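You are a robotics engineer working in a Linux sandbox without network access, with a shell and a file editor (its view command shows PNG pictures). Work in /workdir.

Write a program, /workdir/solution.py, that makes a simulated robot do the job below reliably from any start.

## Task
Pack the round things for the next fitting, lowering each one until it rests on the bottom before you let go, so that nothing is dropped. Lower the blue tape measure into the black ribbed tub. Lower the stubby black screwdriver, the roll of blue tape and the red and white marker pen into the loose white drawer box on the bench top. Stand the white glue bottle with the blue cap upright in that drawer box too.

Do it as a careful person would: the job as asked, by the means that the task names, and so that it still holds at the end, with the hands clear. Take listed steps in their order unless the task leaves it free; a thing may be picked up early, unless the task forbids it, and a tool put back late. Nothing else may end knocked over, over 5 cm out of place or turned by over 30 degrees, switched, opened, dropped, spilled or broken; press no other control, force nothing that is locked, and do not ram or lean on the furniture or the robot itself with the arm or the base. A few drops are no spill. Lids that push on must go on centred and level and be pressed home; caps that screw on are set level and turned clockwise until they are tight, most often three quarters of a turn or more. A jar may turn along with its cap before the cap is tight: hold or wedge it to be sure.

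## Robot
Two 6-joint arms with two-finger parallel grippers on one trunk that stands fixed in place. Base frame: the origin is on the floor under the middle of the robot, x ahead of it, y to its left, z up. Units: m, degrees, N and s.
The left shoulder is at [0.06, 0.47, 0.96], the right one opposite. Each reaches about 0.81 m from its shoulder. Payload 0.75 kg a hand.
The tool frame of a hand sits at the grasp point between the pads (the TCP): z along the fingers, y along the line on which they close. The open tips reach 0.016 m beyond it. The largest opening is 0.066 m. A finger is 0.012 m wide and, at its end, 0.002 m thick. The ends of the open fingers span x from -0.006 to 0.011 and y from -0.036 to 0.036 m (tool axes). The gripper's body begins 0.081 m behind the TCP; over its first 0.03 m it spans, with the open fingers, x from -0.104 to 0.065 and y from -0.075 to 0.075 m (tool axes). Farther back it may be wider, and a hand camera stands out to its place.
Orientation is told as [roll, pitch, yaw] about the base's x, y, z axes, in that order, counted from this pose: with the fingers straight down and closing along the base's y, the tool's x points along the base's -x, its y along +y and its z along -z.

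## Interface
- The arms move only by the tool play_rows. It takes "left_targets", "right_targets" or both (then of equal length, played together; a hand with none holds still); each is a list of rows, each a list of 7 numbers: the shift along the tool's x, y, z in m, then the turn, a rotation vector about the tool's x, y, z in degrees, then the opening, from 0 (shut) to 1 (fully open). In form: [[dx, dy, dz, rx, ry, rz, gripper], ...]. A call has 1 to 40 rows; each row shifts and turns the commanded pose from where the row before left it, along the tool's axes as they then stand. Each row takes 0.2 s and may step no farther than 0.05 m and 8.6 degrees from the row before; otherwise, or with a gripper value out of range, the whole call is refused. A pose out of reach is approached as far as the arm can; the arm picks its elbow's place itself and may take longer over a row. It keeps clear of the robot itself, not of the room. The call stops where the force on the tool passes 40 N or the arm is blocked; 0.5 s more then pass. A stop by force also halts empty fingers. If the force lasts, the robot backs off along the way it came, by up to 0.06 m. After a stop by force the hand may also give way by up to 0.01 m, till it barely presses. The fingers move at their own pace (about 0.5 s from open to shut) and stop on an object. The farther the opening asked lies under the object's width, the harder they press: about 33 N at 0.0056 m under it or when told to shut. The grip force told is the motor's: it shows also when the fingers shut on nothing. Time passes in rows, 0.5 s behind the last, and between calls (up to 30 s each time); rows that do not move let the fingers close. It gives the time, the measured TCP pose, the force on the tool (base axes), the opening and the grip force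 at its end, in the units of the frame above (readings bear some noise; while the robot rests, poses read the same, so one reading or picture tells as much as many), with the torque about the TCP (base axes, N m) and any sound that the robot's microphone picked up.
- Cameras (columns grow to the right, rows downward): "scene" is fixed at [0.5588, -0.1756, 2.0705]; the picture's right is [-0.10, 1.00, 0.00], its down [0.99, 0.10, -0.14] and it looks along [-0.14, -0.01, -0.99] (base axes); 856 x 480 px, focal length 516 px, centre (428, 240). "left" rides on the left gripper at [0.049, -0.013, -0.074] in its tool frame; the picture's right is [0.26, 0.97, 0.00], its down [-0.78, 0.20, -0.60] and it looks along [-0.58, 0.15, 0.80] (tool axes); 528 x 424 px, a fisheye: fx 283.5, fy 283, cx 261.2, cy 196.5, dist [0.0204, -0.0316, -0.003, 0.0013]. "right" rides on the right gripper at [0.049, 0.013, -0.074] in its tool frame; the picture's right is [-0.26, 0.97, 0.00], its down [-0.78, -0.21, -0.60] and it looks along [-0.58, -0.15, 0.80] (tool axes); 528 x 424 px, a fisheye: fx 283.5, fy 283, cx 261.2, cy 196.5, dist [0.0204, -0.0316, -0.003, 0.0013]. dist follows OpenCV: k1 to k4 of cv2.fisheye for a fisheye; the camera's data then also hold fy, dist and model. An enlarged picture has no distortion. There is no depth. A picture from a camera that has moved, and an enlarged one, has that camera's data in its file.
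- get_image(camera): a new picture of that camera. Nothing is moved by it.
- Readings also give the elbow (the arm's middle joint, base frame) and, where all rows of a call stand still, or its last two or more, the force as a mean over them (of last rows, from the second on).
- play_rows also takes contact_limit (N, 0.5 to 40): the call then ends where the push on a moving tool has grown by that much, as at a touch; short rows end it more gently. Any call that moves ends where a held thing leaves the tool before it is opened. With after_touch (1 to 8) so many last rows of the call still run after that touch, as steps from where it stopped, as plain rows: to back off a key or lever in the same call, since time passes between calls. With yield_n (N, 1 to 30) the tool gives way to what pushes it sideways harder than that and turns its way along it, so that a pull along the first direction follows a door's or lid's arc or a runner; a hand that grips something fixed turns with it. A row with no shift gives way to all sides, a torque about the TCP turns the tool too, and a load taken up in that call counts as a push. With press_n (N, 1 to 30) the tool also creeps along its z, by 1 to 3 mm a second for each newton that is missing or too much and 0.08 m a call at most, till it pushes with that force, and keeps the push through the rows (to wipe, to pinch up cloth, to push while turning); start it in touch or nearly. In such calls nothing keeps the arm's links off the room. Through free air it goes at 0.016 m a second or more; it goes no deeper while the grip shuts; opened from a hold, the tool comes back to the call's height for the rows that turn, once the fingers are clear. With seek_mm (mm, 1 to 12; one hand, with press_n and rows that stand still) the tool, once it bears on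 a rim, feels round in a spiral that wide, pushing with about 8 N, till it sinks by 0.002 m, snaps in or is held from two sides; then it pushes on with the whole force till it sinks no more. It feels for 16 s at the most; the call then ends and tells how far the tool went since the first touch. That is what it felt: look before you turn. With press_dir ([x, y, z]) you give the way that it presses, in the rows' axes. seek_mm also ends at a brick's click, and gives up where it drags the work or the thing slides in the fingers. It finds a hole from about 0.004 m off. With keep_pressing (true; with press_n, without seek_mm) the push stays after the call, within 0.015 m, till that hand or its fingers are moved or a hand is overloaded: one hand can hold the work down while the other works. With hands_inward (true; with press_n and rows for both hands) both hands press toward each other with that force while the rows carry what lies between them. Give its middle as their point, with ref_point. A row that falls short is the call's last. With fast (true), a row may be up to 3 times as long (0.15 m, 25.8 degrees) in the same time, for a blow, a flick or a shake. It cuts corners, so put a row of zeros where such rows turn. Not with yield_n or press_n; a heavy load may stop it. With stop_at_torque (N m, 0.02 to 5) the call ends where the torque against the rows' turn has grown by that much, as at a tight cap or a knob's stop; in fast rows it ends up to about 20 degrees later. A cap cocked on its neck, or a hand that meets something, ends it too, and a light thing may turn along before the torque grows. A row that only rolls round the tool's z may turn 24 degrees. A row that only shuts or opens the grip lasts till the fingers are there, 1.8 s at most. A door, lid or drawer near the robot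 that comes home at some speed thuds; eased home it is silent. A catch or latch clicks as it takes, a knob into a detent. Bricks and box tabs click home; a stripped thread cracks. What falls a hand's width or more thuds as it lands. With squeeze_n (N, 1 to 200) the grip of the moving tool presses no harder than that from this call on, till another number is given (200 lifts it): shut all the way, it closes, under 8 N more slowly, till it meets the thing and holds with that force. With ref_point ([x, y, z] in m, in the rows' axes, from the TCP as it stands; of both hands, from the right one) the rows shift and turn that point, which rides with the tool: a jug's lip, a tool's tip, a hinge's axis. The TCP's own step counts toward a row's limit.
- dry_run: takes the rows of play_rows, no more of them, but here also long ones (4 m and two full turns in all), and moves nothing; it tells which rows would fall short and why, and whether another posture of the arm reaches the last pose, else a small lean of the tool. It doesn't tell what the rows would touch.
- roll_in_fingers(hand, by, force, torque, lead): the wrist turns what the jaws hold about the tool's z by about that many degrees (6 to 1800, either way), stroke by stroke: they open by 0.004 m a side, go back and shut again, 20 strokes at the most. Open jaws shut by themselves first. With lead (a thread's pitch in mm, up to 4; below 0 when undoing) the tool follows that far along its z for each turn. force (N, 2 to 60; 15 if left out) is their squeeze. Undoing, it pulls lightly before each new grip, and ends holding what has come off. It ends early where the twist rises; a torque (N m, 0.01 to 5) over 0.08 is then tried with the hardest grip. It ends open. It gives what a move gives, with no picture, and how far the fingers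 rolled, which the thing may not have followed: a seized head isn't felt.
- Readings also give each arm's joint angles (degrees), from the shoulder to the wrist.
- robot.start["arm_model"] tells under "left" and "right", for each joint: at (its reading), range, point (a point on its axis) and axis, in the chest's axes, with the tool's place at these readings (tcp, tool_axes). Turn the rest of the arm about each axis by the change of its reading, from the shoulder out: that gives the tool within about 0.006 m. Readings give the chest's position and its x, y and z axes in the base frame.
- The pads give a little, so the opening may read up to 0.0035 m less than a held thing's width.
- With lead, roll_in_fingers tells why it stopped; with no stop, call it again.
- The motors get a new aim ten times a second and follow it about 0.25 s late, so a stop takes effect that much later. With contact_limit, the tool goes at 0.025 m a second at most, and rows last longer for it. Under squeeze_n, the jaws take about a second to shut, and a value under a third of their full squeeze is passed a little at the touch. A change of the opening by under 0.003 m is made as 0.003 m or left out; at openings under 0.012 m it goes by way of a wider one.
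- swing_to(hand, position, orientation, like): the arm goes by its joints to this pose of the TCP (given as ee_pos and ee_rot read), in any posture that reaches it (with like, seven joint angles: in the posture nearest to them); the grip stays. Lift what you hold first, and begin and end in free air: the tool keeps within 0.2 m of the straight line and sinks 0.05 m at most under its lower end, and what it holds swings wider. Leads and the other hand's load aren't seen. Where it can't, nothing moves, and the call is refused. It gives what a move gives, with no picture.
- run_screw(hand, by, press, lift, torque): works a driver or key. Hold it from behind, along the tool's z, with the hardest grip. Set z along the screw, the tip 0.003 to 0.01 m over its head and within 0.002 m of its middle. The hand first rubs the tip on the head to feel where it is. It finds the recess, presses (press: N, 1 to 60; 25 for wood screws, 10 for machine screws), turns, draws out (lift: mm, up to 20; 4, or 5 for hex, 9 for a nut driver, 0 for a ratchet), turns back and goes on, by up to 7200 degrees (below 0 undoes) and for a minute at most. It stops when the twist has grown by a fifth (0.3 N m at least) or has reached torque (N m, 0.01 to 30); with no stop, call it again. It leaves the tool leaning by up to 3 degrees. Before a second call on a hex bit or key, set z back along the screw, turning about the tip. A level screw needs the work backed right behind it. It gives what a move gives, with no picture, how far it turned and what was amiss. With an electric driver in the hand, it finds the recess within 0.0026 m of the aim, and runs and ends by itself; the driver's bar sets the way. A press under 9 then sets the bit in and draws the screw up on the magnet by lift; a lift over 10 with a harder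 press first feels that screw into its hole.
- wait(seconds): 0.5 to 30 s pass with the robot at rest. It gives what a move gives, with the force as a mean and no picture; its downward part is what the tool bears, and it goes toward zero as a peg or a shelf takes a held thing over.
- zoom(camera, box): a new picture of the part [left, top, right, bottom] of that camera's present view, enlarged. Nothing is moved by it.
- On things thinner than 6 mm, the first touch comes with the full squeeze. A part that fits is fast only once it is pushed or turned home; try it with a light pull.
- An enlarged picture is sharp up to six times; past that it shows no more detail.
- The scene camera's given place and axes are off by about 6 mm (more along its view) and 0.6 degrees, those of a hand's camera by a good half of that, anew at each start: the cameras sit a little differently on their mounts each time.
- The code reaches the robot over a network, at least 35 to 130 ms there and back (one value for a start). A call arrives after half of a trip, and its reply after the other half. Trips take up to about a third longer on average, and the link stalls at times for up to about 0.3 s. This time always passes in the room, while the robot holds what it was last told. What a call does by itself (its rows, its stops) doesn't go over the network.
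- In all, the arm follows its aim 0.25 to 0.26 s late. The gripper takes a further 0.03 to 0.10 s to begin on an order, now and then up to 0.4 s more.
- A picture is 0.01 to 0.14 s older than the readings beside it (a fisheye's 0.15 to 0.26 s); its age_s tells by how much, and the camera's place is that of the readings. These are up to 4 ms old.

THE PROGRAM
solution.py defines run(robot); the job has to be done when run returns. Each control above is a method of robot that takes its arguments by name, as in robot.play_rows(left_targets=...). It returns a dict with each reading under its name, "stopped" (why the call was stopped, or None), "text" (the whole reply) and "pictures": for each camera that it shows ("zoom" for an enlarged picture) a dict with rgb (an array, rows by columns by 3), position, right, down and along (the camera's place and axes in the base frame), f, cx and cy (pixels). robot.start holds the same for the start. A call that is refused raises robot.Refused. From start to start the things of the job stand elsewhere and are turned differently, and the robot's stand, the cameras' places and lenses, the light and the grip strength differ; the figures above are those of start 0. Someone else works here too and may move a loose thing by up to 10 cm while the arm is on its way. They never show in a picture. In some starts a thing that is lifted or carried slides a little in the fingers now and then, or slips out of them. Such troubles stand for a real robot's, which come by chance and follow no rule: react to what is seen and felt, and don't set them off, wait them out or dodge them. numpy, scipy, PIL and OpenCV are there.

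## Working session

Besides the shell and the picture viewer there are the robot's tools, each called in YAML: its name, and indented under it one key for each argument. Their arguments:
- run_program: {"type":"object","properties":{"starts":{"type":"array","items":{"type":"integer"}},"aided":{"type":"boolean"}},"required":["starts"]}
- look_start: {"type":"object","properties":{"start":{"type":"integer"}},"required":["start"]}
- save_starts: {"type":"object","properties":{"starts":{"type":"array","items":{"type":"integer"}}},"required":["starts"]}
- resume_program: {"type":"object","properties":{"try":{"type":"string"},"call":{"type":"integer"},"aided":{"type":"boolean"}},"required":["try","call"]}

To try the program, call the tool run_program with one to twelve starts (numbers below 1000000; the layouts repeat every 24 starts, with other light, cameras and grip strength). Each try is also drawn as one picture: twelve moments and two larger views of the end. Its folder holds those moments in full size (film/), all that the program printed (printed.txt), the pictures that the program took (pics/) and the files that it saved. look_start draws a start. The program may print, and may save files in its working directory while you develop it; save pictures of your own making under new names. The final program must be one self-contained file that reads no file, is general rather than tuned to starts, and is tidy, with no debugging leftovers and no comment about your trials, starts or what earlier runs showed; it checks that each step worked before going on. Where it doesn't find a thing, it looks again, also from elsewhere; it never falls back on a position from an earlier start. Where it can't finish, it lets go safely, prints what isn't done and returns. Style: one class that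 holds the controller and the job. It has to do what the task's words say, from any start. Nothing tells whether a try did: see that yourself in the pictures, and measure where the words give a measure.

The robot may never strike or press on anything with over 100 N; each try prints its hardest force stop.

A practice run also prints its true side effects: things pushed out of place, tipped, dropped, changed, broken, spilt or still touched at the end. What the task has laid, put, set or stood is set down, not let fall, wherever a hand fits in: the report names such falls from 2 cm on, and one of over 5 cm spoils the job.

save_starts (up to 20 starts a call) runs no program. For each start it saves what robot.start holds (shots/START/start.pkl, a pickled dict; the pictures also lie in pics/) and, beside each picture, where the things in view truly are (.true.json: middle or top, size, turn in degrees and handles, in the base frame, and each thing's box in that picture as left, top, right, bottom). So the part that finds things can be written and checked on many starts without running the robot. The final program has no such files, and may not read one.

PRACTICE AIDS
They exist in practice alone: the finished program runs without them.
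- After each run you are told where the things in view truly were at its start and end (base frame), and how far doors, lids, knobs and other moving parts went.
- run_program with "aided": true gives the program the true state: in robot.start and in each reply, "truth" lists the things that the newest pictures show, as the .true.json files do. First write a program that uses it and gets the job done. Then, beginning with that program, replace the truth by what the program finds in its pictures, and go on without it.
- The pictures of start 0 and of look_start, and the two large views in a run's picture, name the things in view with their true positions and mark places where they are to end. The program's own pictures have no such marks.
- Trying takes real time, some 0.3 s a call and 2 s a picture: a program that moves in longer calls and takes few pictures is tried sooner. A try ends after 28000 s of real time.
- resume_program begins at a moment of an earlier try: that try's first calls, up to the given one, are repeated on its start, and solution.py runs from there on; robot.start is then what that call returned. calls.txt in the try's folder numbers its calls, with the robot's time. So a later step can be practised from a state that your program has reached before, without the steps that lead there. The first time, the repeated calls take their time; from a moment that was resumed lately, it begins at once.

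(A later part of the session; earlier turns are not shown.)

View /workdir/viz/l.png

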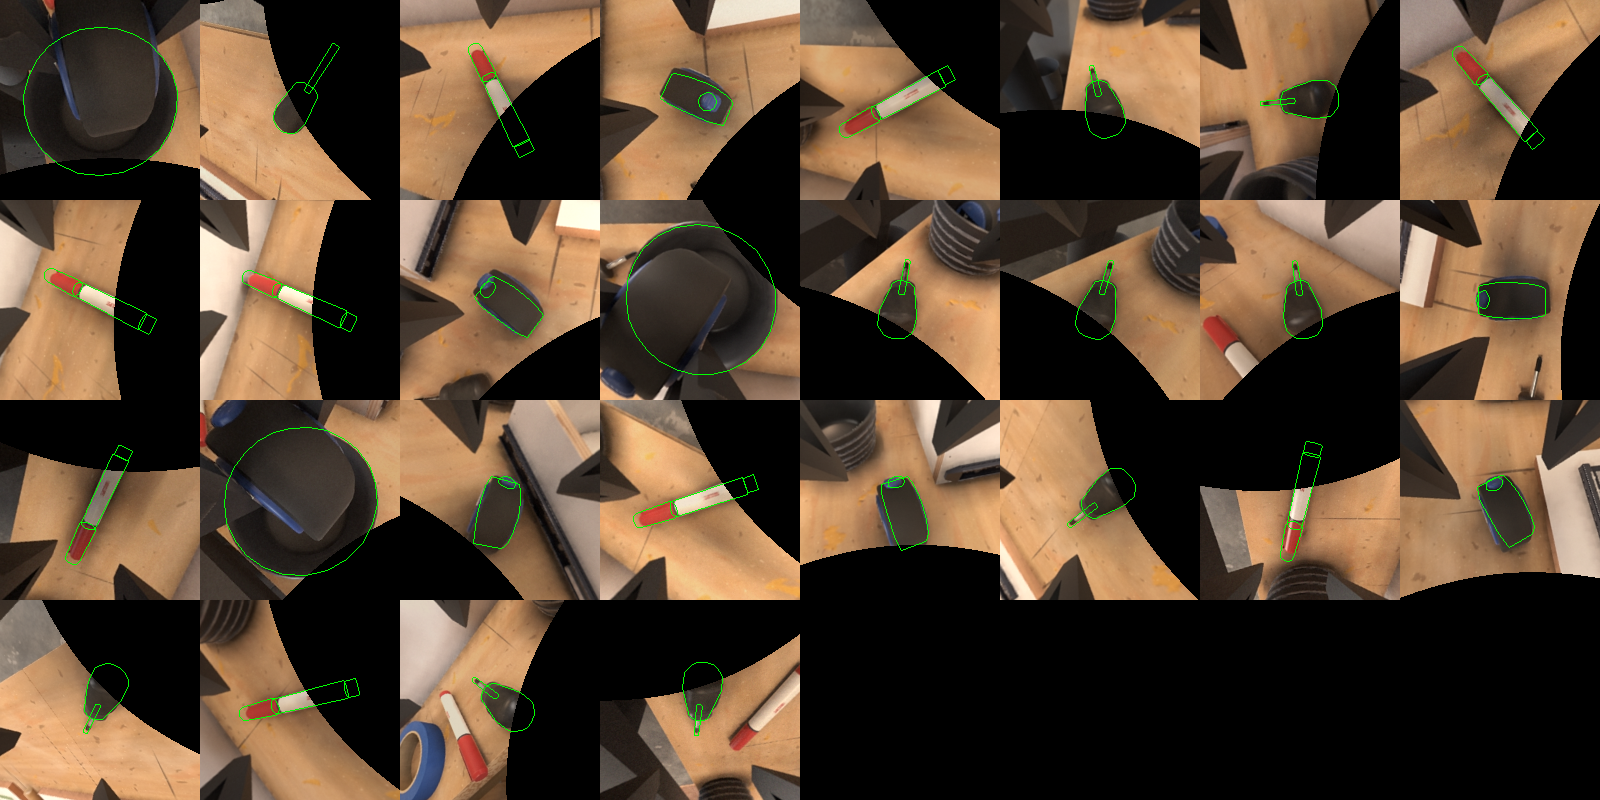

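```bash
cd /workdir/dev; wc -l p1_head.py p2_vision.py p3_rest.py; cat p1_head.py
```

```text
  430 p1_head.py
  258 p2_vision.py
  536 p3_rest.py
 1224 total
"""Packs a tape measure into a tub, and a screwdriver, a roll of tape, a marker and a glue bottle into a drawer box.

The overhead camera measures where everything lies, and its picture of the bench top is the frame of reference.
Each arm is calibrated against that picture by matching the wood grain that its hand camera sees. Every thing is then
moved by a grasp and a resting place that are checked for reach and clearance, and is lowered until it is felt to rest.

Lengths are in metres and angles in radians. A pose is a 4 x 4 matrix; most helpers also take stacks of poses.
"""
import itertools
from types import SimpleNamespace as Record

import cv2
import numpy as np
from scipy.optimize import least_squares
from scipy.spatial.transform import Rotation

DEG = np.pi / 180


# ---------------------------------------------------------------------------------------------------------- geometry

def turn(axis, angle):
    """Pose that turns about the x (0), y (1) or z (2) axis."""
    angle = np.asarray(angle, float)
    pose = np.broadcast_to(np.eye(4), angle.shape + (4, 4)).copy()
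    i, j = (axis + 1) % 3, (axis + 2) % 3
    pose[..., i, i] = pose[..., j, j] = np.cos(angle)
    pose[..., j, i], pose[..., i, j] = np.sin(angle), -np.sin(angle)
    return pose


def shift(x=0.0, y=0.0, z=0.0):
    """Pose that shifts without turning."""
    offset = np.stack(np.broadcast_arrays(x, y, z), -1)
    pose = np.broadcast_to(np.eye(4), offset.shape[:-1] + (4, 4)).copy()
    pose[..., :3, 3] = offset
    return pose


def pose_from(position, rotation):
    pose = shift(*np.moveaxis(np.asarray(position, float), -1, 0))
    pose[..., :3, :3] = rotation
    return pose


def pointing_down(yaw=0.0, lean=0.0, roll=0.0):
    """Tool orientation: fingers down, then rolled sideways, leant forward and turned about the vertical."""
    return turn(2, yaw) @ turn(1, -np.asarray(lean)) @ turn(0, roll) @ turn(1, np.pi)


def carry(pose, points):
    """The points, given in a pose's own frame, in the frame outside it."""
    return points @ np.swapaxes(pose[..., :3, :3], -1, -2) + pose[..., None, :3, 3]


def heading(pose):
    return np.arctan2(pose[..., 1, 0], pose[..., 0, 0])


def wrap(angle):
    return (angle + np.pi) % (2 * np.pi) - np.pi


def lattice(*axes):
    """All combinations of the given coordinates, one a row."""
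    return np.stack(np.meshgrid(*axes, indexing="ij"), -1).reshape(-1, len(axes))


def lathe(axis, *profile):
    """Points on a body of revolution about the x (0) or z (2) axis, from pairs of (place on the axis, radius)."""
    angle = np.arange(24) * np.pi / 12
    rings = [np.stack([np.full(24, at), r * np.cos(angle), r * np.sin(angle)], 1) for at, r in profile]
    return np.roll(np.vstack(rings), axis, 1)


def climb(score, start, steps, rounds=4):
    """Pattern search for the parameters with the highest score; the steps are halved in each round."""
    directions = lattice(*[[-1, 0, 1]] * len(steps))
    directions = directions[np.isin(np.abs(directions).sum(1), (1, 2))]
    best, top = np.array(start, float), score(start)
    for halving in range(rounds):
        moves = np.unique(directions * steps, axis=0) / 2 ** halving
        improved = True
        while improved:
            improved = False
            for move in moves:
                value = score(best + move)
                if value > top:
                    best, top, improved = best + move, value, True
    return best, top


# ------------------------------------------------------------------------------------------------------------- robot

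SIDE = {"left": 1, "right": -1}
FULL_OPENING = 0.066
FINGER_X = 0.0022                                       # the fingers' middle line in the tool frame
TIP_CORNERS = np.array([[0.0076, -0.034, 0.016], [0.0076, 0.034, 0.016]])      # as a hand camera sees them, open
PLATFORM_FRONT, PLATFORM_TOP = 0.185, 0.84
# Working ranges of azimuth, shoulder, elbow, forearm roll, wrist pitch and wrist roll. The elbow stays bent, since
# joint friction reads as a large force on a stretched arm, and the wrist stays away from its singularity.
JOINT_LOW = np.array([-120, -45, 41, -100, 22, -165]) * DEG
JOINT_HIGH = np.array([120, 66, 150, 100, 120, 165]) * DEG
FAST, MODERATE, SLOW, CREEP = 0.035, 0.02, 0.01, 0.006          # metres a row
JOINT_COMFORT = np.array([5, 5, 20, 50, 15, 60]) * DEG           # nearer to the ends of the ranges, a pose costs more
HOVER = {"pick": 0.08, "bench": 0.05, "tub": 0.1, "box": 0.125}  # the hand comes straight down from these heights
GAPS = np.array([0.004, 0.006, 0.008, 0.01, 0.013, 0.016, 0.02, 0.025, 0.03])    # the steps in which room is measured
RELAY_COST = 2.0                                                # what it costs to put a thing down and take it anew
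MOST_TRIES = 8                                                  # for each thing
# Poses of the left hand from which it looks at the bench: x, y, z, and yaw and lean in degrees. The right mirrors them.
LOOKOUTS = [(0.29, 0.27, 1.07, -70, 0), (0.33, 0.36, 1.07, 10, 0), (0.37, 0.30, 1.07, -85, 20),
            (0.33, 0.10, 1.06, 25, 0), (0.34, 0.08, 1.06, -100, 15)]


def forward(arm, joints):
    """Tool pose for the joint angles."""
    q = np.moveaxis(np.asarray(joints), -1, 0)
    upper, fore, hand = (shift(z=length) for length in arm.links)
    return (shift(*arm.shoulder) @ turn(2, q[0]) @ turn(1, q[1]) @ upper @ turn(1, q[2]) @ fore
            @ turn(2, q[3]) @ turn(1, q[4]) @ turn(2, q[5]) @ hand)


def wrist_offset(arm, tool):
    return tool[..., :3, 3] - arm.links[2] * tool[..., :3, 2] - arm.shoulder


def inverse(arm, tool):
    """Joint angles for a tool pose, elbow up. A pose out of reach gives a straight elbow."""
    upper, fore, _ = arm.links
    x, y, z = np.moveaxis(wrist_offset(arm, tool), -1, 0)
    azimuth = np.arctan2(y, x)
    elbow = np.arccos(np.clip((x * x + y * y + z * z - upper ** 2 - fore ** 2) / (2 * upper * fore), -1, 1))
    shoulder = np.arctan2(np.hypot(x, y), z) - np.arctan2(fore * np.sin(elbow), upper + fore * np.cos(elbow))
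    w = turn(1, -shoulder - elbow) @ turn(2, -azimuth) @ tool
    return np.stack([azimuth, shoulder, elbow, np.arctan2(w[..., 1, 2], w[..., 0, 2]),
                     np.arccos(np.clip(w[..., 2, 2], -1, 1)), np.arctan2(w[..., 2, 1], -w[..., 2, 0])], -1)


def lean_into_reach(arm, tools):
    """The poses, each leant outward about its TCP by as much as it takes to keep the elbow bent."""
    tools = tools.copy()
    outward = tools[:, :3, 3] - arm.shoulder
    azimuth = np.arctan2(outward[:, 1], outward[:, 0])
    nudge = (turn(2, azimuth) @ turn(1, -0.5 * DEG) @ turn(2, -azimuth))[:, :3, :3]
    for _ in range(60):
        stretched = inverse(arm, tools)[:, 2] < JOINT_LOW[2]
        if not stretched.any():
            break
        tools[stretched, :3, :3] = nudge[stretched] @ tools[stretched, :3, :3]
    return tools


def trailing(joints, direction):
    """How far each joint comes to rest behind its command, from friction and weight, after moving in that direction."""
    weight = np.sin(joints[1])
    return np.where(direction > 0, [0.1, 0.23 - 0.67 * weight, 0.1, 0.2, 0.1, 0.1],
                    [-0.1, -1.33 - 1.85 * weight, -0.77, -0.2, -0.35, -0.1]) * DEG


def sweep(arm, start, end):
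    """Closely spaced tool poses from start to end, going round the shoulder and never unwinding the wrist."""
    def polar(tool):
        x, y, z = tool[:3, 3] - arm.shoulder
        roll, pitch, yaw = Rotation.from_matrix((tool @ turn(1, np.pi))[:3, :3]).as_euler("xyz")
        return np.array([np.hypot(x, y), np.arctan2(y, x), z, wrap(yaw - np.arctan2(y, x)), -pitch, roll])

    a, b = polar(start), polar(end)
    count = int(np.linalg.norm((b - a) * [1, 0.6, 1, 0.12, 0.2, 0.2]) / 0.008) + 2
    radius, azimuth, z, yaw, lean, roll = np.linspace(a, b, count).T
    places = shift(*arm.shoulder) @ shift(radius * np.cos(azimuth), radius * np.sin(azimuth), z)
    return lean_into_reach(arm, places @ pointing_down(azimuth + yaw, lean, roll))


def finger_points(opening):
    """Points on the outline of both wedge-shaped fingers, in the tool frame."""
    depth, across, outer = lattice(np.linspace(0, 0.09, 10), [-1, 0, 1], [0, 1]).T
    half_width = np.interp(depth, [0, 0.071, 0.09], [0.006, 0.029, 0.022])
    flank = opening / 2 + np.where(outer, np.interp(depth, [0, 0.066], [0.003, 0.029]), 0.001 + 0.07 * depth)
    return np.stack([np.stack([FINGER_X + across * half_width, side * flank, 0.016 - depth], 1) for side in (-1, 1)])


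HAND_POINTS = np.vstack([
    lattice([-0.02, FINGER_X, 0.024], np.linspace(-0.077, 0.077, 13), [-0.075]),            # finger rail
    lattice([-0.033, 0.037], np.linspace(-0.077, 0.077, 9), [-0.1]),
    lattice([0.035, 0.05, 0.066], [-0.024, -0.008, 0.008, 0.024], [-0.073, -0.092]),        # hand camera
    lattice([-0.107, -0.085, -0.06], [-0.025, 0, 0.025], [-0.096, -0.13]),                  # bracket
    lattice([-0.033, 0, 0.033], [-0.033, 0.033], np.linspace(-0.115, -0.235, 7)),           # wrist
])


# ------------------------------------------------------------------------------------------------------------ things

BENCH = 0.82
BOX_HALF, BOX_WALL, BOX_RUNNER, BOX_HEIGHT, BOX_FLOOR = np.array([0.2525, 0.1725]), 0.0135, 0.011, 0.1, 0.008
TUB_INNER, TUB_RIM, TUB_RADIUS, TUB_HEIGHT, TUB_FLOOR = 0.048, 0.061, 0.067, 0.071, 0.004
CLUTTER_HEIGHT = 0.04                                   # of the tools and parts that lie about
WALL_GAP = 0.11                                         # from the bench's left edge to the wall of the room
JOB = {"tape measure": "tub", "screwdriver": "box", "tape roll": "box", "marker": "box", "glue bottle": "box"}

UNSEEN, WOOD, WHITE, DARK, BLUE, RED = range(6)
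# For each paint: how well a pixel of each label above agrees with it, and the mix of the logarithms of red, green
# and blue that steps up at its edge.
PAINT = {"black": ((0, -1, -0.5, 1, 0, -1), (-1.3, 0, 0)), "black or blue": ((0, -0.5, 0, 1, 1, -1), (-1.5, 0, 0.3)),
         "blue": ((0, -1, -1, 0, 1, -1), (-1.5, 0, 0.75)), "red": ((0, -0.5, -0.5, -0.5, -1, 1), (1.5, -1.7, 0)),
         "white": ((0, -0.5, 1, 0, 0, 0), (-1.5, 0, 3)), "steel": ((0, 0, 1, 1, 1, -1), (-3, 0, 1)),
         "hole": ((0, 1, 1, 0, -1, 0), (1.5, 0, -0.75))}


def tape_case():
    """Points on the tape measure's case: an arch on a flat foot, with a disc on either side."""
    angle = np.arange(9) * np.pi / 8
    arch = np.stack([0.034 * np.cos(angle) - 0.001, 0.031 + 0.034 * np.sin(angle)], 1)
    x, z = np.vstack([arch, [[-0.035, 0.015], [-0.032, 0], [-0.01, 0], [0.013, 0], [0.036, 0], [0.036, 0.018]]]).T
    discs = carry(shift(z=0.03) @ turn(0, 90 * DEG), lathe(2, (-0.016, 0.025), (0.016, 0.025)))
    return np.vstack([np.stack([x, np.full(len(x), y), z], 1) for y in (-0.0135, 0.0135)] + [discs])


# parts: convex pieces with their paint and their weight in a match, in the order in which they cover each other.
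# rests: the ways in which the thing can lie, first the one that it is to end in.
# key: the labels, the place and the inner, outer and surrounding radius of the patch by which it is first spotted.
# squeeze: how hard the fingers close on it, in newtons.
SHAPES = {
    "tub": Record(
        parts=[("black", 0.3, lathe(2, (0, 0.054), (0.071, 0.067))), ("black", 0.7, lathe(2, (0.071, 0.067)))],
        rests=[shift()], round=True, key=((DARK, BLUE), (0, 0, 0.06), 0.025, 0.06, 0.08)),
    "tape measure": Record(
        parts=[("black or blue", 0.75, tape_case()),
               ("blue", 0.25, carry(shift(0.017, 0, 0.06) @ turn(1, 30 * DEG), lathe(2, (0, 0.008), (0.003, 0.007))))],
        rests=[shift()], round=False, key=((BLUE,), (0.018, 0, 0.062), 0, 0.007, 0.016), squeeze=30),
    "screwdriver": Record(
        parts=[("steel", 0.3, carry(shift(z=-0.005), lathe(0, (0, 0.003), (0.0475, 0.003)))),
               ("black", 0.7, lathe(0, (-0.0475, 0.011), (-0.042, 0.016), (-0.028, 0.0175), (0.003, 0.012)))],
        rests=[shift(z=0.0165)], round=False, key=((DARK,), (-0.023, 0, 0), 0, 0.016, 0.032), squeeze=30),
    "tape roll": Record(
        parts=[("blue", 0.7, lathe(2, (0, 0.055), (0.024, 0.055))), ("hole", 0.3, lathe(2, (0.024, 0.041)))],
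        rests=[shift()], round=True, key=((BLUE,), (0, 0, 0.02), 0.043, 0.054, 0.065), squeeze=25),
    "marker": Record(
        parts=[("white", 0.35, lathe(0, (-0.058, 0.008), (0.018, 0.008))),
               ("red", 0.45, lathe(0, (0.021, 0.0092), (0.0675, 0.0085))),
               ("red", 0.2, lathe(0, (-0.0675, 0.007), (-0.059, 0.007)))],
        rests=[shift(z=0.009)], round=False, key=((RED,), (0.044, 0, 0), 0, 0.009, 0.026), squeeze=30),
    "glue bottle": Record(
        parts=[("white", 0.3, lathe(2, (0, 0.026), (0.005, 0.028), (0.11, 0.028), (0.127, 0.015))),
               ("blue", 0.4, lathe(2, (0.127, 0.014), (0.142, 0.014))),
               ("blue", 0.3, lathe(2, (0.142, 0.0095), (0.17, 0.0085)))],
        rests=[shift(), shift(x=-0.085, z=0.028) @ turn(1, 90 * DEG)], round=True,
        key=((BLUE,), (0, 0, 0.142), 0, 0.011, 0.035), squeeze=20),
}

# The grips on each thing, in its own frame: x and y of the place that is gripped, the height of the fingertips, the
# tool z that comes over that place, the width there, a cost, and the tool's leans in degrees with their costs.
LEANS = {0: 0, 14: 0.1, -14: 0.2, 28: 0.4, -28: 0.6, 40: 1.0}
GRIPS = {
    "tape measure": [(0, 0, 0.031, 0, 0.032, 0, LEANS)],
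    "screwdriver": [(-0.026, 0, -0.0115, 0, 0.035, 0, LEANS)],
    "tape roll": [(0, 0.0465, 0.006, -0.004, 0.017, 0, {0: 0, 12: 0.2, -12: 0.3, 24: 0.7, -24: 0.9, 34: 1.5})],
    "marker": [(x, 0, -0.007, 0, 0.017, cost, LEANS) for x, cost in ((0.002, 0), (-0.035, 0.6), (0.038, 0.6))],
    "glue bottle": [(0, 0, 0.128, 0.008, 0.028, 0, {30: 0, 42: 0.1, 15: 0.3, 52: 0.6}),
                    (0, 0, 0.065, 0.002, 0.056, 1.5, {52: 0, 45: 0.3, 60: 0.3})],
}


def outline_points(name):
    """Points on a thing's surface, close enough together for judging clearances."""
    pieces = []
    for *_, points in SHAPES[name].parts:
        first, second = np.array_split(points, 2)
        pieces += [points[::3], ((first + second) / 2)[::4]]
    return np.vstack(pieces)


def grips_on(name):
    """The ways to hold a thing: its pose in the tool frame, the width gripped and a cost."""
    for x, y, tips, pad, width, cost, leans in GRIPS[name]:
        for yaw, lean in itertools.product((0,) if SHAPES[name].round else (0, 180), leans):
            attitude = pointing_down(yaw * DEG, lean * DEG)
            ahead = carry(attitude, np.array([[FINGER_X, 0, pad]]))[0]
            lowest = carry(attitude, finger_points(width)[0])[:, 2].min()
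            tool = shift(x - ahead[0], y - ahead[1], tips - lowest) @ attitude
            yield Record(name=name, pose=np.linalg.inv(tool), width=width, cost=cost + leans[lean])


def gaps_to(name, poses, points):
    """How far each set of points (columns) stays from the thing at each of its resting poses (rows)."""
    outline = outline_points(name)
    low, high = outline.min(0), outline.max(0)
    radius = (high - low)[1] / 2
    gaps = []
    for inverse_pose in np.linalg.inv(poses):
        x, y, z = np.moveaxis(carry(inverse_pose, points), -1, 0)
        aside = np.hypot(x - np.clip(x, low[0] + radius, high[0] - radius), y) - radius
        gaps.append(np.maximum(aside, z - high[2]).min(-1))
    return np.array(gaps)


def clearance(terrain, points):
    """The widest of the GAPS that each set of points keeps from the terrain, or zero."""
    ceilings = terrain.ceilings[cells_of(points)]
    return np.append(0, GAPS)[(points[..., 2:] > ceilings).all(-2).sum(-1)]


def crowding(gap, least, ample):
    """Cost of a gap: none if it is ample, 1 at its least, and out of the question below that."""
    return np.where(gap < least, np.inf, (np.maximum(ample - gap, 0) / (ample - least)) ** 2)


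# ---------------------------------------------------------------------------------------------------------- pictures

MAP_CORNER, MAP_SIZE, CELL = np.array([0.1, -0.8]), np.array([0.85, 1.55]), 0.002       # the part of the room that is mapped
WOOD_COLOUR = np.array([190.0, 140.0, 95.0])            # pictures are balanced so that the bench top has this colour


def view_of(picture):
    """A picture with its camera: lens data, and a pose whose x, y and z are right, down and along."""
    axes = Rotation.from_matrix(np.stack([picture[key] for key in ("right", "down", "along")], 1)).as_matrix()
    return Record(rgb=picture["rgb"], pose=pose_from(picture["position"], axes), dist=picture.get("dist"),
                  focal=np.array([picture["f"], picture.get("fy", picture["f"])]),
                  centre=np.array([picture["cx"], picture["cy"]]), gain=np.ones(3), hidden=[])


def project(view, points):
    """Pixel coordinates of the points; whole numbers are the middles of pixels."""
    local = (points - view.pose[:3, 3]) @ view.pose[:3, :3]
    if view.dist is None:
        scale = 1 / np.maximum(local[..., 2:], 1e-3)
    else:
        radius = np.linalg.norm(local[..., :2], axis=-1, keepdims=True) + 1e-9
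        angle = np.arctan2(radius, local[..., 2:])
        scale = angle * np.polyval([*view.dist[::-1], 1], np.minimum(angle, 1.5) ** 2) / radius
    return local[..., :2] * scale * view.focal + view.centre - 0.5


def sample(view, points):
    """The balanced colours that the view shows at a grid of points; black where it doesn't reach."""
    pixels = project(view, points).astype(np.float32)
    colours = cv2.remap(view.rgb, pixels[..., 0], pixels[..., 1], cv2.INTER_LINEAR, borderMode=cv2.BORDER_REPLICATE)
    inside = ((pixels >= 0) & (pixels <= np.array(view.rgb.shape[1::-1]) - 1)).all(-1)
    return ((colours + 1.0) * view.gain * inside[..., None]).astype(np.float32)


def cells_of(points):
    """Rows and columns of the map's cells under the points."""
    cells = np.clip((points[..., :2] - MAP_CORNER) / CELL + 0.5, 0, MAP_SIZE / CELL - 1).astype(int)
    return cells[..., 0], cells[..., 1]


def map_points(step=CELL, height=BENCH):
    x, y = (corner + step * np.arange(round(size / step)) for corner, size in zip(MAP_CORNER, MAP_SIZE))
    return lattice(x, y, [height]).reshape(len(x), len(y), 3)


def disc(radius):
    """A round patch of the map's cells."""
    size = round(radius / CELL)
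    return (np.hypot(*np.mgrid[-size:size + 1, -size:size + 1]) < size + 0.4).astype(np.uint8)


def balance(colours):
    """The gain that gives the wood among these pixels its standard colour."""
    colours = colours.reshape(-1, 3).astype(float)
    red, green, blue = colours.T
    warm = colours[(red > 70) & (green > 0.6 * red) & (green < 0.92 * red) & (blue < green)]
    if len(warm) < 100:
        raise RuntimeError("the bench top can't be seen")
    coolness = warm[:, 2] / warm[:, 0]
    return WOOD_COLOUR / np.median(warm[np.abs(coolness - np.percentile(coolness, 20)) < 0.05], 0)


def label(colours):
    red, green, blue = np.moveaxis(cv2.GaussianBlur(colours, (0, 0), 0.7), -1, 0)
    wood = blue < np.interp(green, [35, 50, 100, 200], [0.5, 0.72, 0.76, 0.82]) * green
    return np.select([colours[..., 0] == 0, blue > 1.05 * red + 6, (green < 0.6 * red) & (red > 90), wood, red < 115],
                     [UNSEEN, BLUE, RED, WOOD, DARK], WHITE).astype(np.uint8)


def grain(colours):
    """The fine pattern of the wood at even contrast, zero off the wood, and where the wood is."""
    def blur(image, sigma):
        return cv2.GaussianBlur(image, (0, 0), sigma)

    wood = cv2.erode((label(blur(colours, 1.5) * (colours > 0)) == WOOD).astype(np.uint8), np.ones((7, 7), np.uint8))
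    wood = wood.astype(np.float32)
    light = np.log(colours[..., 1] + 0.5 * colours[..., 2] + 8) * wood
    detail = (blur(light, 1.3) / (blur(wood, 1.3) + 1e-4) - blur(light, 5) / (blur(wood, 5) + 1e-4)) * wood
    contrast = np.sqrt(blur(detail ** 2, 12) / (blur(wood, 12) + 1e-3)) + 0.004
    return np.tanh(detail / contrast / 2), wood


def fill(canvas, pixels, value):
    """Fills the convex hull of the pixels, and gives its corners."""
    hull = cv2.convexHull(np.round(np.clip(pixels, -2000, 2000) * 16).astype(np.int32))
    cv2.fillConvexPoly(canvas, hull, value, shift=4)
    return hull[:, 0] / 16


def walk_round(corners, count=40):
    """Evenly spaced points on a convex polygon, and the outward normals there."""
    loop = np.vstack([corners, corners[:1]])
    distance = np.concatenate([[0], np.cumsum(np.hypot(*np.diff(loop, axis=0).T))])
    points = np.stack([np.interp(np.arange(count) / count * distance[-1], distance, values) for values in loop.T], 1)
    across = (np.roll(points, -1, 0) - np.roll(points, 1, 0))[:, ::-1] * [1, -1]
    return points, across / (np.hypot(*across.T)[:, None] + 1e-9)


def appraise(near, name, pose):
    """How well a thing at that pose explains a close-up: its parts must have their colours and edges, and end there.

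    The score is 1 at the best. With it come the shares of the thing that are seen, and that show bare wood instead.
    """
    parts, canvas = SHAPES[name].parts, np.zeros_like(near.labels)
    outlines = [fill(canvas, project(near, carry(pose, points)), 6 * number)
                for number, (*_, points) in enumerate(parts, 1)]
    coded = canvas + near.labels
    counts = cv2.calcHist([coded], [0], None, [24], [0, 24]).reshape(4, 6)[1:]
    match = Record(score=0, seen=0, bare=0)
    for number, ((paint, weight, _), outline, count) in enumerate(zip(parts, outlines, counts), 1):
        agreement, mix = PAINT[paint]
        points, normals = walk_round(outline)
        probes = (points + np.array([-2.5, -1, 1, 2.5, 6])[:, None, None] * normals).astype(np.float32)
        inside, *_, outside = cv2.remap(coded, probes, None, cv2.INTER_NEAREST)
        exposed = inside // 6 <= number
        shades = cv2.remap(near.shades, probes, None, cv2.INTER_LINEAR, borderValue=(np.nan,) * 3) @ mix
        spill = np.isin(outside, (DARK, near.foreign)) * (name in ("tape measure", "screwdriver"))
        edges = (np.tanh(shades[0] + shades[1] - shades[2] - shades[3]) - spill)[exposed]
        share = count / (count.sum() + 1e-9)
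        match.score += weight * 0.4 * (share @ agreement) / max(share[WOOD:].sum(), 0.6)
        match.score += weight * 0.6 * np.nansum(edges) / max(np.isfinite(edges).sum(), 0.5 * len(edges), 10)
        match.seen += weight * share[WOOD:].sum()
        match.bare += weight * share[WOOD] * (agreement[WOOD] < 0)
    return match
```

```bash
cd /workdir/dev; cat p2_vision.py
```

```text
# --------------------------------------------------------------------------------------------------- controller and job

class Packer:
    """Does the job. A step that doesn't work out raises RuntimeError, and the job then starts from a new survey."""

    def __init__(self, robot):
        self.robot = robot
        self.reading = robot.start
        self.arms = {hand: self.new_arm(hand) for hand in SIDE}
        self.things = {}            # what the last survey found: name -> pose, way of resting, height of its support
        self.scene = self.bench_grain = None
        self.bench_corner, self.clutter = shift(0.2, 0.5), np.zeros(map_points().shape[:2], bool)
        self.tries, self.relays = dict.fromkeys(JOB, 0), dict.fromkeys(JOB, 0)
        self.lowered = set()        # the things that have been set down in their containers

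    def new_arm(self, hand):
        """An arm as its motors tell it ("read"), as it truly is ("true"), and the state of its control."""
        model, start = self.robot.start["arm_model"][hand], self.robot.start
        places = np.array([model["point"][1], model["point"][3], model["point"][5], model["tcp"]])
        read = Record(shoulder=places[0] + start["chest position"], links=np.linalg.norm(np.diff(places, axis=0), axis=1))
        tool = self.read_tool(hand)
        return Record(hand=hand, read=read, true=read, offsets=np.zeros(6), errors=np.zeros(16),
                      mount=np.linalg.inv(tool) @ view_of(start["pictures"][hand]).pose, mount_error=np.eye(4),
                      gain=None, sightings=[], tip_pixels=None, command=tool, adrift=True,
                      opening=FULL_OPENING, held=None)

    # ---- seeing

    def photograph_scene(self):
        """The overhead view at twice its resolution, put together from four enlarged quarters."""
        height, width = self.robot.start["pictures"]["scene"]["rgb"].shape[:2]
        quarters = [[view_of(self.robot.zoom(camera="scene", box=[x, y, x + width // 2, y + height // 2])
                             ["pictures"]["zoom"]) for x in (0, width // 2)] for y in (0, height // 2)]
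        view = quarters[0][0]
        view.rgb = np.vstack([np.hstack([quarter.rgb for quarter in row]) for row in quarters])
        view.gain = balance(sample(view, map_points(0.005)[20:120]))
        return view

    def photograph_from(self, arm):
        """The hand camera's view, from where that camera is believed to be, with what the hand hides."""
        view = view_of(self.robot.get_image(camera=arm.hand)["pictures"][arm.hand])
        view.joints = inverse(arm.read, view.pose @ np.linalg.inv(arm.mount))
        view.pose = self.camera_pose(arm, view.joints)
        view.gain = balance(view.rgb) if arm.gain is None else arm.gain
        tool = forward(arm.true, view.joints + arm.offsets)
        view.hidden = list(carry(tool, finger_points(self.reading[f"{arm.hand}_width"])[:, :48]))
        if arm.held:
            view.hidden += [carry(tool @ arm.held.pose, points) for *_, points in SHAPES[arm.held.name].parts]
        return view

    @staticmethod
    def camera_pose(arm, joints):
        return forward(arm.true, joints + arm.offsets) @ arm.mount_error @ arm.mount

    def close_up(self, view, centre, radius, dark=False):
        """An undistorted view of the surroundings of a point at a millimetre a pixel, as labels and log colours.

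        What the hand hides counts as unseen, and so does the dark floor beyond the bench if a dark thing is sought.
        """
        eye, size = view.pose[:3, 3], int(radius * 1000)
        aim = Rotation.align_vectors([centre - eye], [[0, 0, 1]])[0].as_matrix()
        focal = np.linalg.norm(centre - eye) * 1000
        near = Record(pose=pose_from(eye, aim), dist=None, focal=focal, centre=size + 0.5,
                      foreign=WHITE if self.support_at(centre) == BENCH else DARK)
        down, right = (np.mgrid[:2 * size, :2 * size] - size) / focal
        rays = np.stack([right, down, np.ones_like(down)], -1) @ aim.T
        colours = sample(view, eye + rays)
        near.labels, hidden = label(colours), np.zeros(down.shape, np.uint8)
        for points in view.hidden:
            fill(hidden, project(near, points), 1)
        near.labels[cv2.dilate(hidden, np.ones((9, 9), np.uint8)) > 0] = UNSEEN
        if dark:
            ground = eye + rays * (BENCH - eye[2]) / np.minimum(rays[..., 2:], -1e-3)
            near.labels[(self.bench_margin(ground) < 0.002) & (near.labels != BLUE)] = UNSEEN
        near.shades = np.log(cv2.GaussianBlur(colours, (0, 0), 0.6) + 10)
        near.shades[near.labels == UNSEEN] = np.nan
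        return near

    def bench_margin(self, points):
        """How far inside the bench top's edges the points lie."""
        return (carry(np.linalg.inv(self.bench_corner), points)[..., :2] * [1, -1]).min(-1)

    def survey(self):
        """Finds the bench, the box and the things in a new overhead picture."""
        self.scene = self.photograph_scene()
        labels = label(sample(self.scene, map_points()))
        if self.bench_grain is None:
            self.bench_corner = self.find_bench(labels)
            self.bench_grain = grain(sample(self.scene, map_points(0.001)))[0]
        self.things = {}
        self.find_things(self.scene)
        self.clutter = self.find_clutter(labels)

    @staticmethod
    def find_bench(labels):
        """The pose of the bench top's front left corner; to the right and to the back the top goes beyond reach."""
        wood = cv2.morphologyEx((labels == WOOD).astype(np.uint8), cv2.MORPH_OPEN, np.ones((5, 5), np.uint8))
        _, regions, sizes, _ = cv2.connectedComponentsWithStats(wood)
        wood = np.isin(regions, 1 + np.flatnonzero(sizes[1:, cv2.CC_STAT_AREA] > 2000))
        points = map_points()[wood]
        if len(points) < 10000:
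            raise RuntimeError("the bench top can't be seen")
        edges = []
        for yaw in np.arange(-5, 5.1, 0.25) * DEG:
            x, y, _ = carry(turn(2, -yaw), points).T
            front, left = np.percentile(x, 0.2), np.percentile(y, 99.8)
            edges.append(((x < front + 0.006).sum() + (y > left - 0.006).sum(), yaw, front, left))
        _, yaw, front, left = max(edges)
        return turn(2, yaw) @ shift(front, left)

    def find_things(self, view):
        """Adds to the known things those that are still missing and show in the view."""
        if "box" not in self.things:
            self.find_box(view)
        if "box" not in self.things:
            return
        points = map_points()
        labels = label(sample(view, points))
        labels[(self.bench_margin(points) < 0) & (labels < BLUE)] = UNSEEN
        missing = [name for name in SHAPES if name not in self.things and not self.holder_of(name)]
        found = [thing for name in missing for spot in self.spot(name, points, labels)
                 for thing in self.fit(name, view, spot)]
        self.candidates = found
        for thing in sorted(found, key=lambda thing: -thing.quality):
            if thing.quality > 0.5 and thing.name not in self.things and not self.is_taken(thing):
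                self.things[thing.name] = thing
        if "tub" in self.things and "tape measure" in missing:
            self.look_into_tub(view)

    def look_into_tub(self, view):
        """Against the black tub, only the tape measure's blue trim shows that it is in there."""
        tub = self.things["tub"].pose
        near = self.close_up(view, tub[:3, 3] + [0, 0, TUB_HEIGHT], TUB_RADIUS + 0.02)
        mouth = np.zeros_like(near.labels)
        fill(mouth, project(near, carry(tub, lathe(2, (TUB_HEIGHT, TUB_RIM - 0.004)))), 1)
        if np.count_nonzero(near.labels[mouth > 0] == BLUE) > 50:
            self.things["tape measure"] = Record(name="tape measure", pose=tub @ shift(z=TUB_FLOOR), way=0,
                                                 support=BENCH + TUB_FLOOR)

    def search(self, name):
        """Looks for a thing with the hand cameras, from several sides."""
        for arm in self.arms.values():
            for lookout in [] if arm.held or name in self.things else LOOKOUTS:
                self.find_things(self.look_from(arm, lookout))
                if name in self.things:
                    break
            self.park(arm)
        if name not in self.things:
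            raise RuntimeError(f"the {name} can't be found")

    def look_from(self, arm, lookout):
        x, y, z, yaw, lean = lookout
        side = SIDE[arm.hand]
        self.travel(arm, shift(x, side * y, z) @ pointing_down(side * yaw * DEG, lean * DEG), FULL_OPENING)
        return self.photograph_from(arm)

    def is_taken(self, thing):
        """Whether another known thing already accounts for what is seen at this one's place."""
        key = carry(thing.pose, np.array([SHAPES[thing.name].key[1]]))[0, :2]
        return any(np.linalg.norm(carry(other.pose, np.array([SHAPES[name].key[1]]))[0, :2] - key) < 0.02
                   for name, other in self.things.items() if name in JOB and thing.name in JOB)

    def find_box(self, view):
        """Finds the box by its rim, which is wood-coloured all round a white inside."""
        step, rim = 0.002, BENCH + BOX_HEIGHT
        colours = sample(view, map_points(step, rim))
        coolness = colours[..., 2] / (colours[..., 1] + 1e-3)
        warmth = np.where(colours[..., 0] > 100, np.clip((0.86 - coolness) / 0.09, 0, 1), 0.5).astype(np.float32)
        along, depth = lattice(np.linspace(-0.95, 0.95, 40), [0.002, 0.005, 0.009]).T
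        inner = BOX_HALF - BOX_WALL
        bands = np.array([np.vstack([np.roll(np.stack([side * (inner[k] + out * depth), along * inner[1 - k]], 1), k, 1)
                                     for k in (0, 1) for side in (-1, 1)]) for out in (1, -1)])

        def contrast(place):
            cells = ((bands @ turn(2, place[2])[:2, :2].T + place[:2] - MAP_CORNER) / step).astype(np.float32)
            on_rim, inside = cv2.remap(warmth, cells[..., 1], cells[..., 0], cv2.INTER_LINEAR, borderValue=0.5)
            return np.mean(on_rim - inside)

        coarse, guesses = cv2.resize(warmth - 0.5, None, fx=0.5, fy=0.5, interpolation=cv2.INTER_AREA), []
        for yaw in np.arange(0, 180, 2) * DEG:
            kernel = np.zeros((161, 161), np.float32)
            cells = np.round(bands @ turn(2, yaw)[:2, :2].T / (2 * step)).astype(int) + 80
            kernel[cells[..., 0], cells[..., 1]] = [[1], [-1]]
            _, top, _, (column, row) = cv2.minMaxLoc(cv2.filter2D(coarse, -1, kernel, borderType=cv2.BORDER_CONSTANT))
            guesses.append((top, *(MAP_CORNER + 2 * step * np.array([row, column])), yaw))
        (x, y, yaw), quality = climb(contrast, np.array(max(guesses)[1:]), [0.004, 0.004, DEG])
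        if quality > 0.2:
            self.things["box"] = Record(pose=shift(x, y, BENCH) @ turn(2, wrap(2 * yaw + np.pi) / 2 - np.pi / 2),
                                        quality=quality)

    @staticmethod
    def spot(name, points, labels):
        """A few places on the bench top in line with a patch of the thing's key colour and size."""
        colours, _, inner, outer, around = SHAPES[name].key
        radius = np.hypot(*np.mgrid[-48:49, -48:49]) * 0.002
        patch, ring = (radius >= inner) & (radius <= outer), (radius > around) & (radius < around + 0.012)
        kernel = patch / patch.sum() - 0.7 * ring / ring.sum()
        response = cv2.filter2D(np.isin(labels, colours).astype(np.float32), -1, kernel.astype(np.float32))
        response[points[..., 0] > 0.85] = 0
        spots = []
        while len(spots) < 6 and response.max() > 0.35:
            column, row = cv2.minMaxLoc(response)[3]
            spots.append(points[row, column])
            cv2.circle(response, (column, row), 22, 0, -1)
        return spots

    def fit(self, name, view, spot):
        """For each way of resting, the pose of the thing near the spot that best matches the view."""
        shape, eye = SHAPES[name], view.pose[:3, 3]
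        for way, rest in enumerate(shape.rests):
            key = carry(rest, np.array([shape.key[1]]))[0]
            support = self.support_at(spot + (eye - spot) * key[2] / (eye[2] - BENCH))
            place = spot + (eye - spot) * (support + key[2] - BENCH) / (eye[2] - BENCH)
            radius = np.linalg.norm(outline_points(name) - shape.key[1], axis=1).max() + 0.03
            near = self.close_up(view, place, radius, name in ("tub", "tape measure", "screwdriver"))
            yaws = np.arange(1 if shape.round and way == 0 else 48) * 7.5 * DEG
            poses = shift(*place[:2], support) @ turn(2, yaws) @ shift(*-key[:2]) @ rest
            scores = np.array([appraise(near, name, pose).score for pose in poses])
            for index in np.argsort(-scores)[:2]:
                if scores[index] > 0.15:
                    yield self.refit(near, Record(name=name, pose=poses[index], way=way, support=support))

    @staticmethod
    def refit(near, thing):
        """The thing, slid and turned on its support to where it best matches a close-up, with the match's quality."""
        name, middle = thing.name, thing.pose[:3, 3]

        def pose_at(move):
            return shift(*middle) @ shift(move[0], move[1]) @ turn(2, move[2]) @ shift(*-middle) @ thing.pose

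        steps = [0.004, 0.004, 0 if SHAPES[name].round and thing.way == 0 else 5 * DEG]
        move, quality = climb(lambda move: appraise(near, name, pose_at(move)).score, np.zeros(3), steps)
        return Record(**{**vars(thing), "pose": pose_at(move), "quality": quality})

    def support_at(self, place):
        """Height of what a thing at that place rests on."""
        return BENCH + (BOX_FLOOR if self.depth_in_box(place[None])[0] > 0 else 0)

    def depth_in_box(self, points):
        """How far inside the box's walls the points lie, seen from above."""
        local = carry(np.linalg.inv(self.things["box"].pose), points)
        return (BOX_HALF - BOX_WALL - np.abs(local[..., :2])).min(-1)

    def find_clutter(self, labels):
        """Map of all that lies on the bench and is none of the known things. Small pale patches are sunlight."""
        known, eye = np.zeros_like(labels), self.scene.pose[:3, 3]
        box = lattice([-1, 1], [-1, 1], [0, 1]) * [BOX_HALF[0] + BOX_RUNNER, BOX_HALF[1], BOX_HEIGHT]
        for name, thing in self.things.items():
            outline = carry(thing.pose, box if name == "box" else outline_points(name))
            shadow = eye + (outline - eye) * (BENCH - eye[2]) / (outline[:, 2:] - eye[2])
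            fill(known, (shadow[:, 1::-1] - MAP_CORNER[::-1]) / CELL, 1)
        other = (labels > WOOD) & (cv2.dilate(known, disc(0.016)) == 0) & (self.bench_margin(map_points()) > 0.01)
        other = cv2.morphologyEx(other.astype(np.uint8), cv2.MORPH_OPEN, disc(0.004))
        _, regions, sizes, _ = cv2.connectedComponentsWithStats(other)
        coloured = np.bincount(regions.ravel(), labels.ravel() > WHITE)
        return (other > 0) & ((coloured > 25) | (sizes[:, cv2.CC_STAT_AREA] * CELL ** 2 > 0.012))[regions]
```

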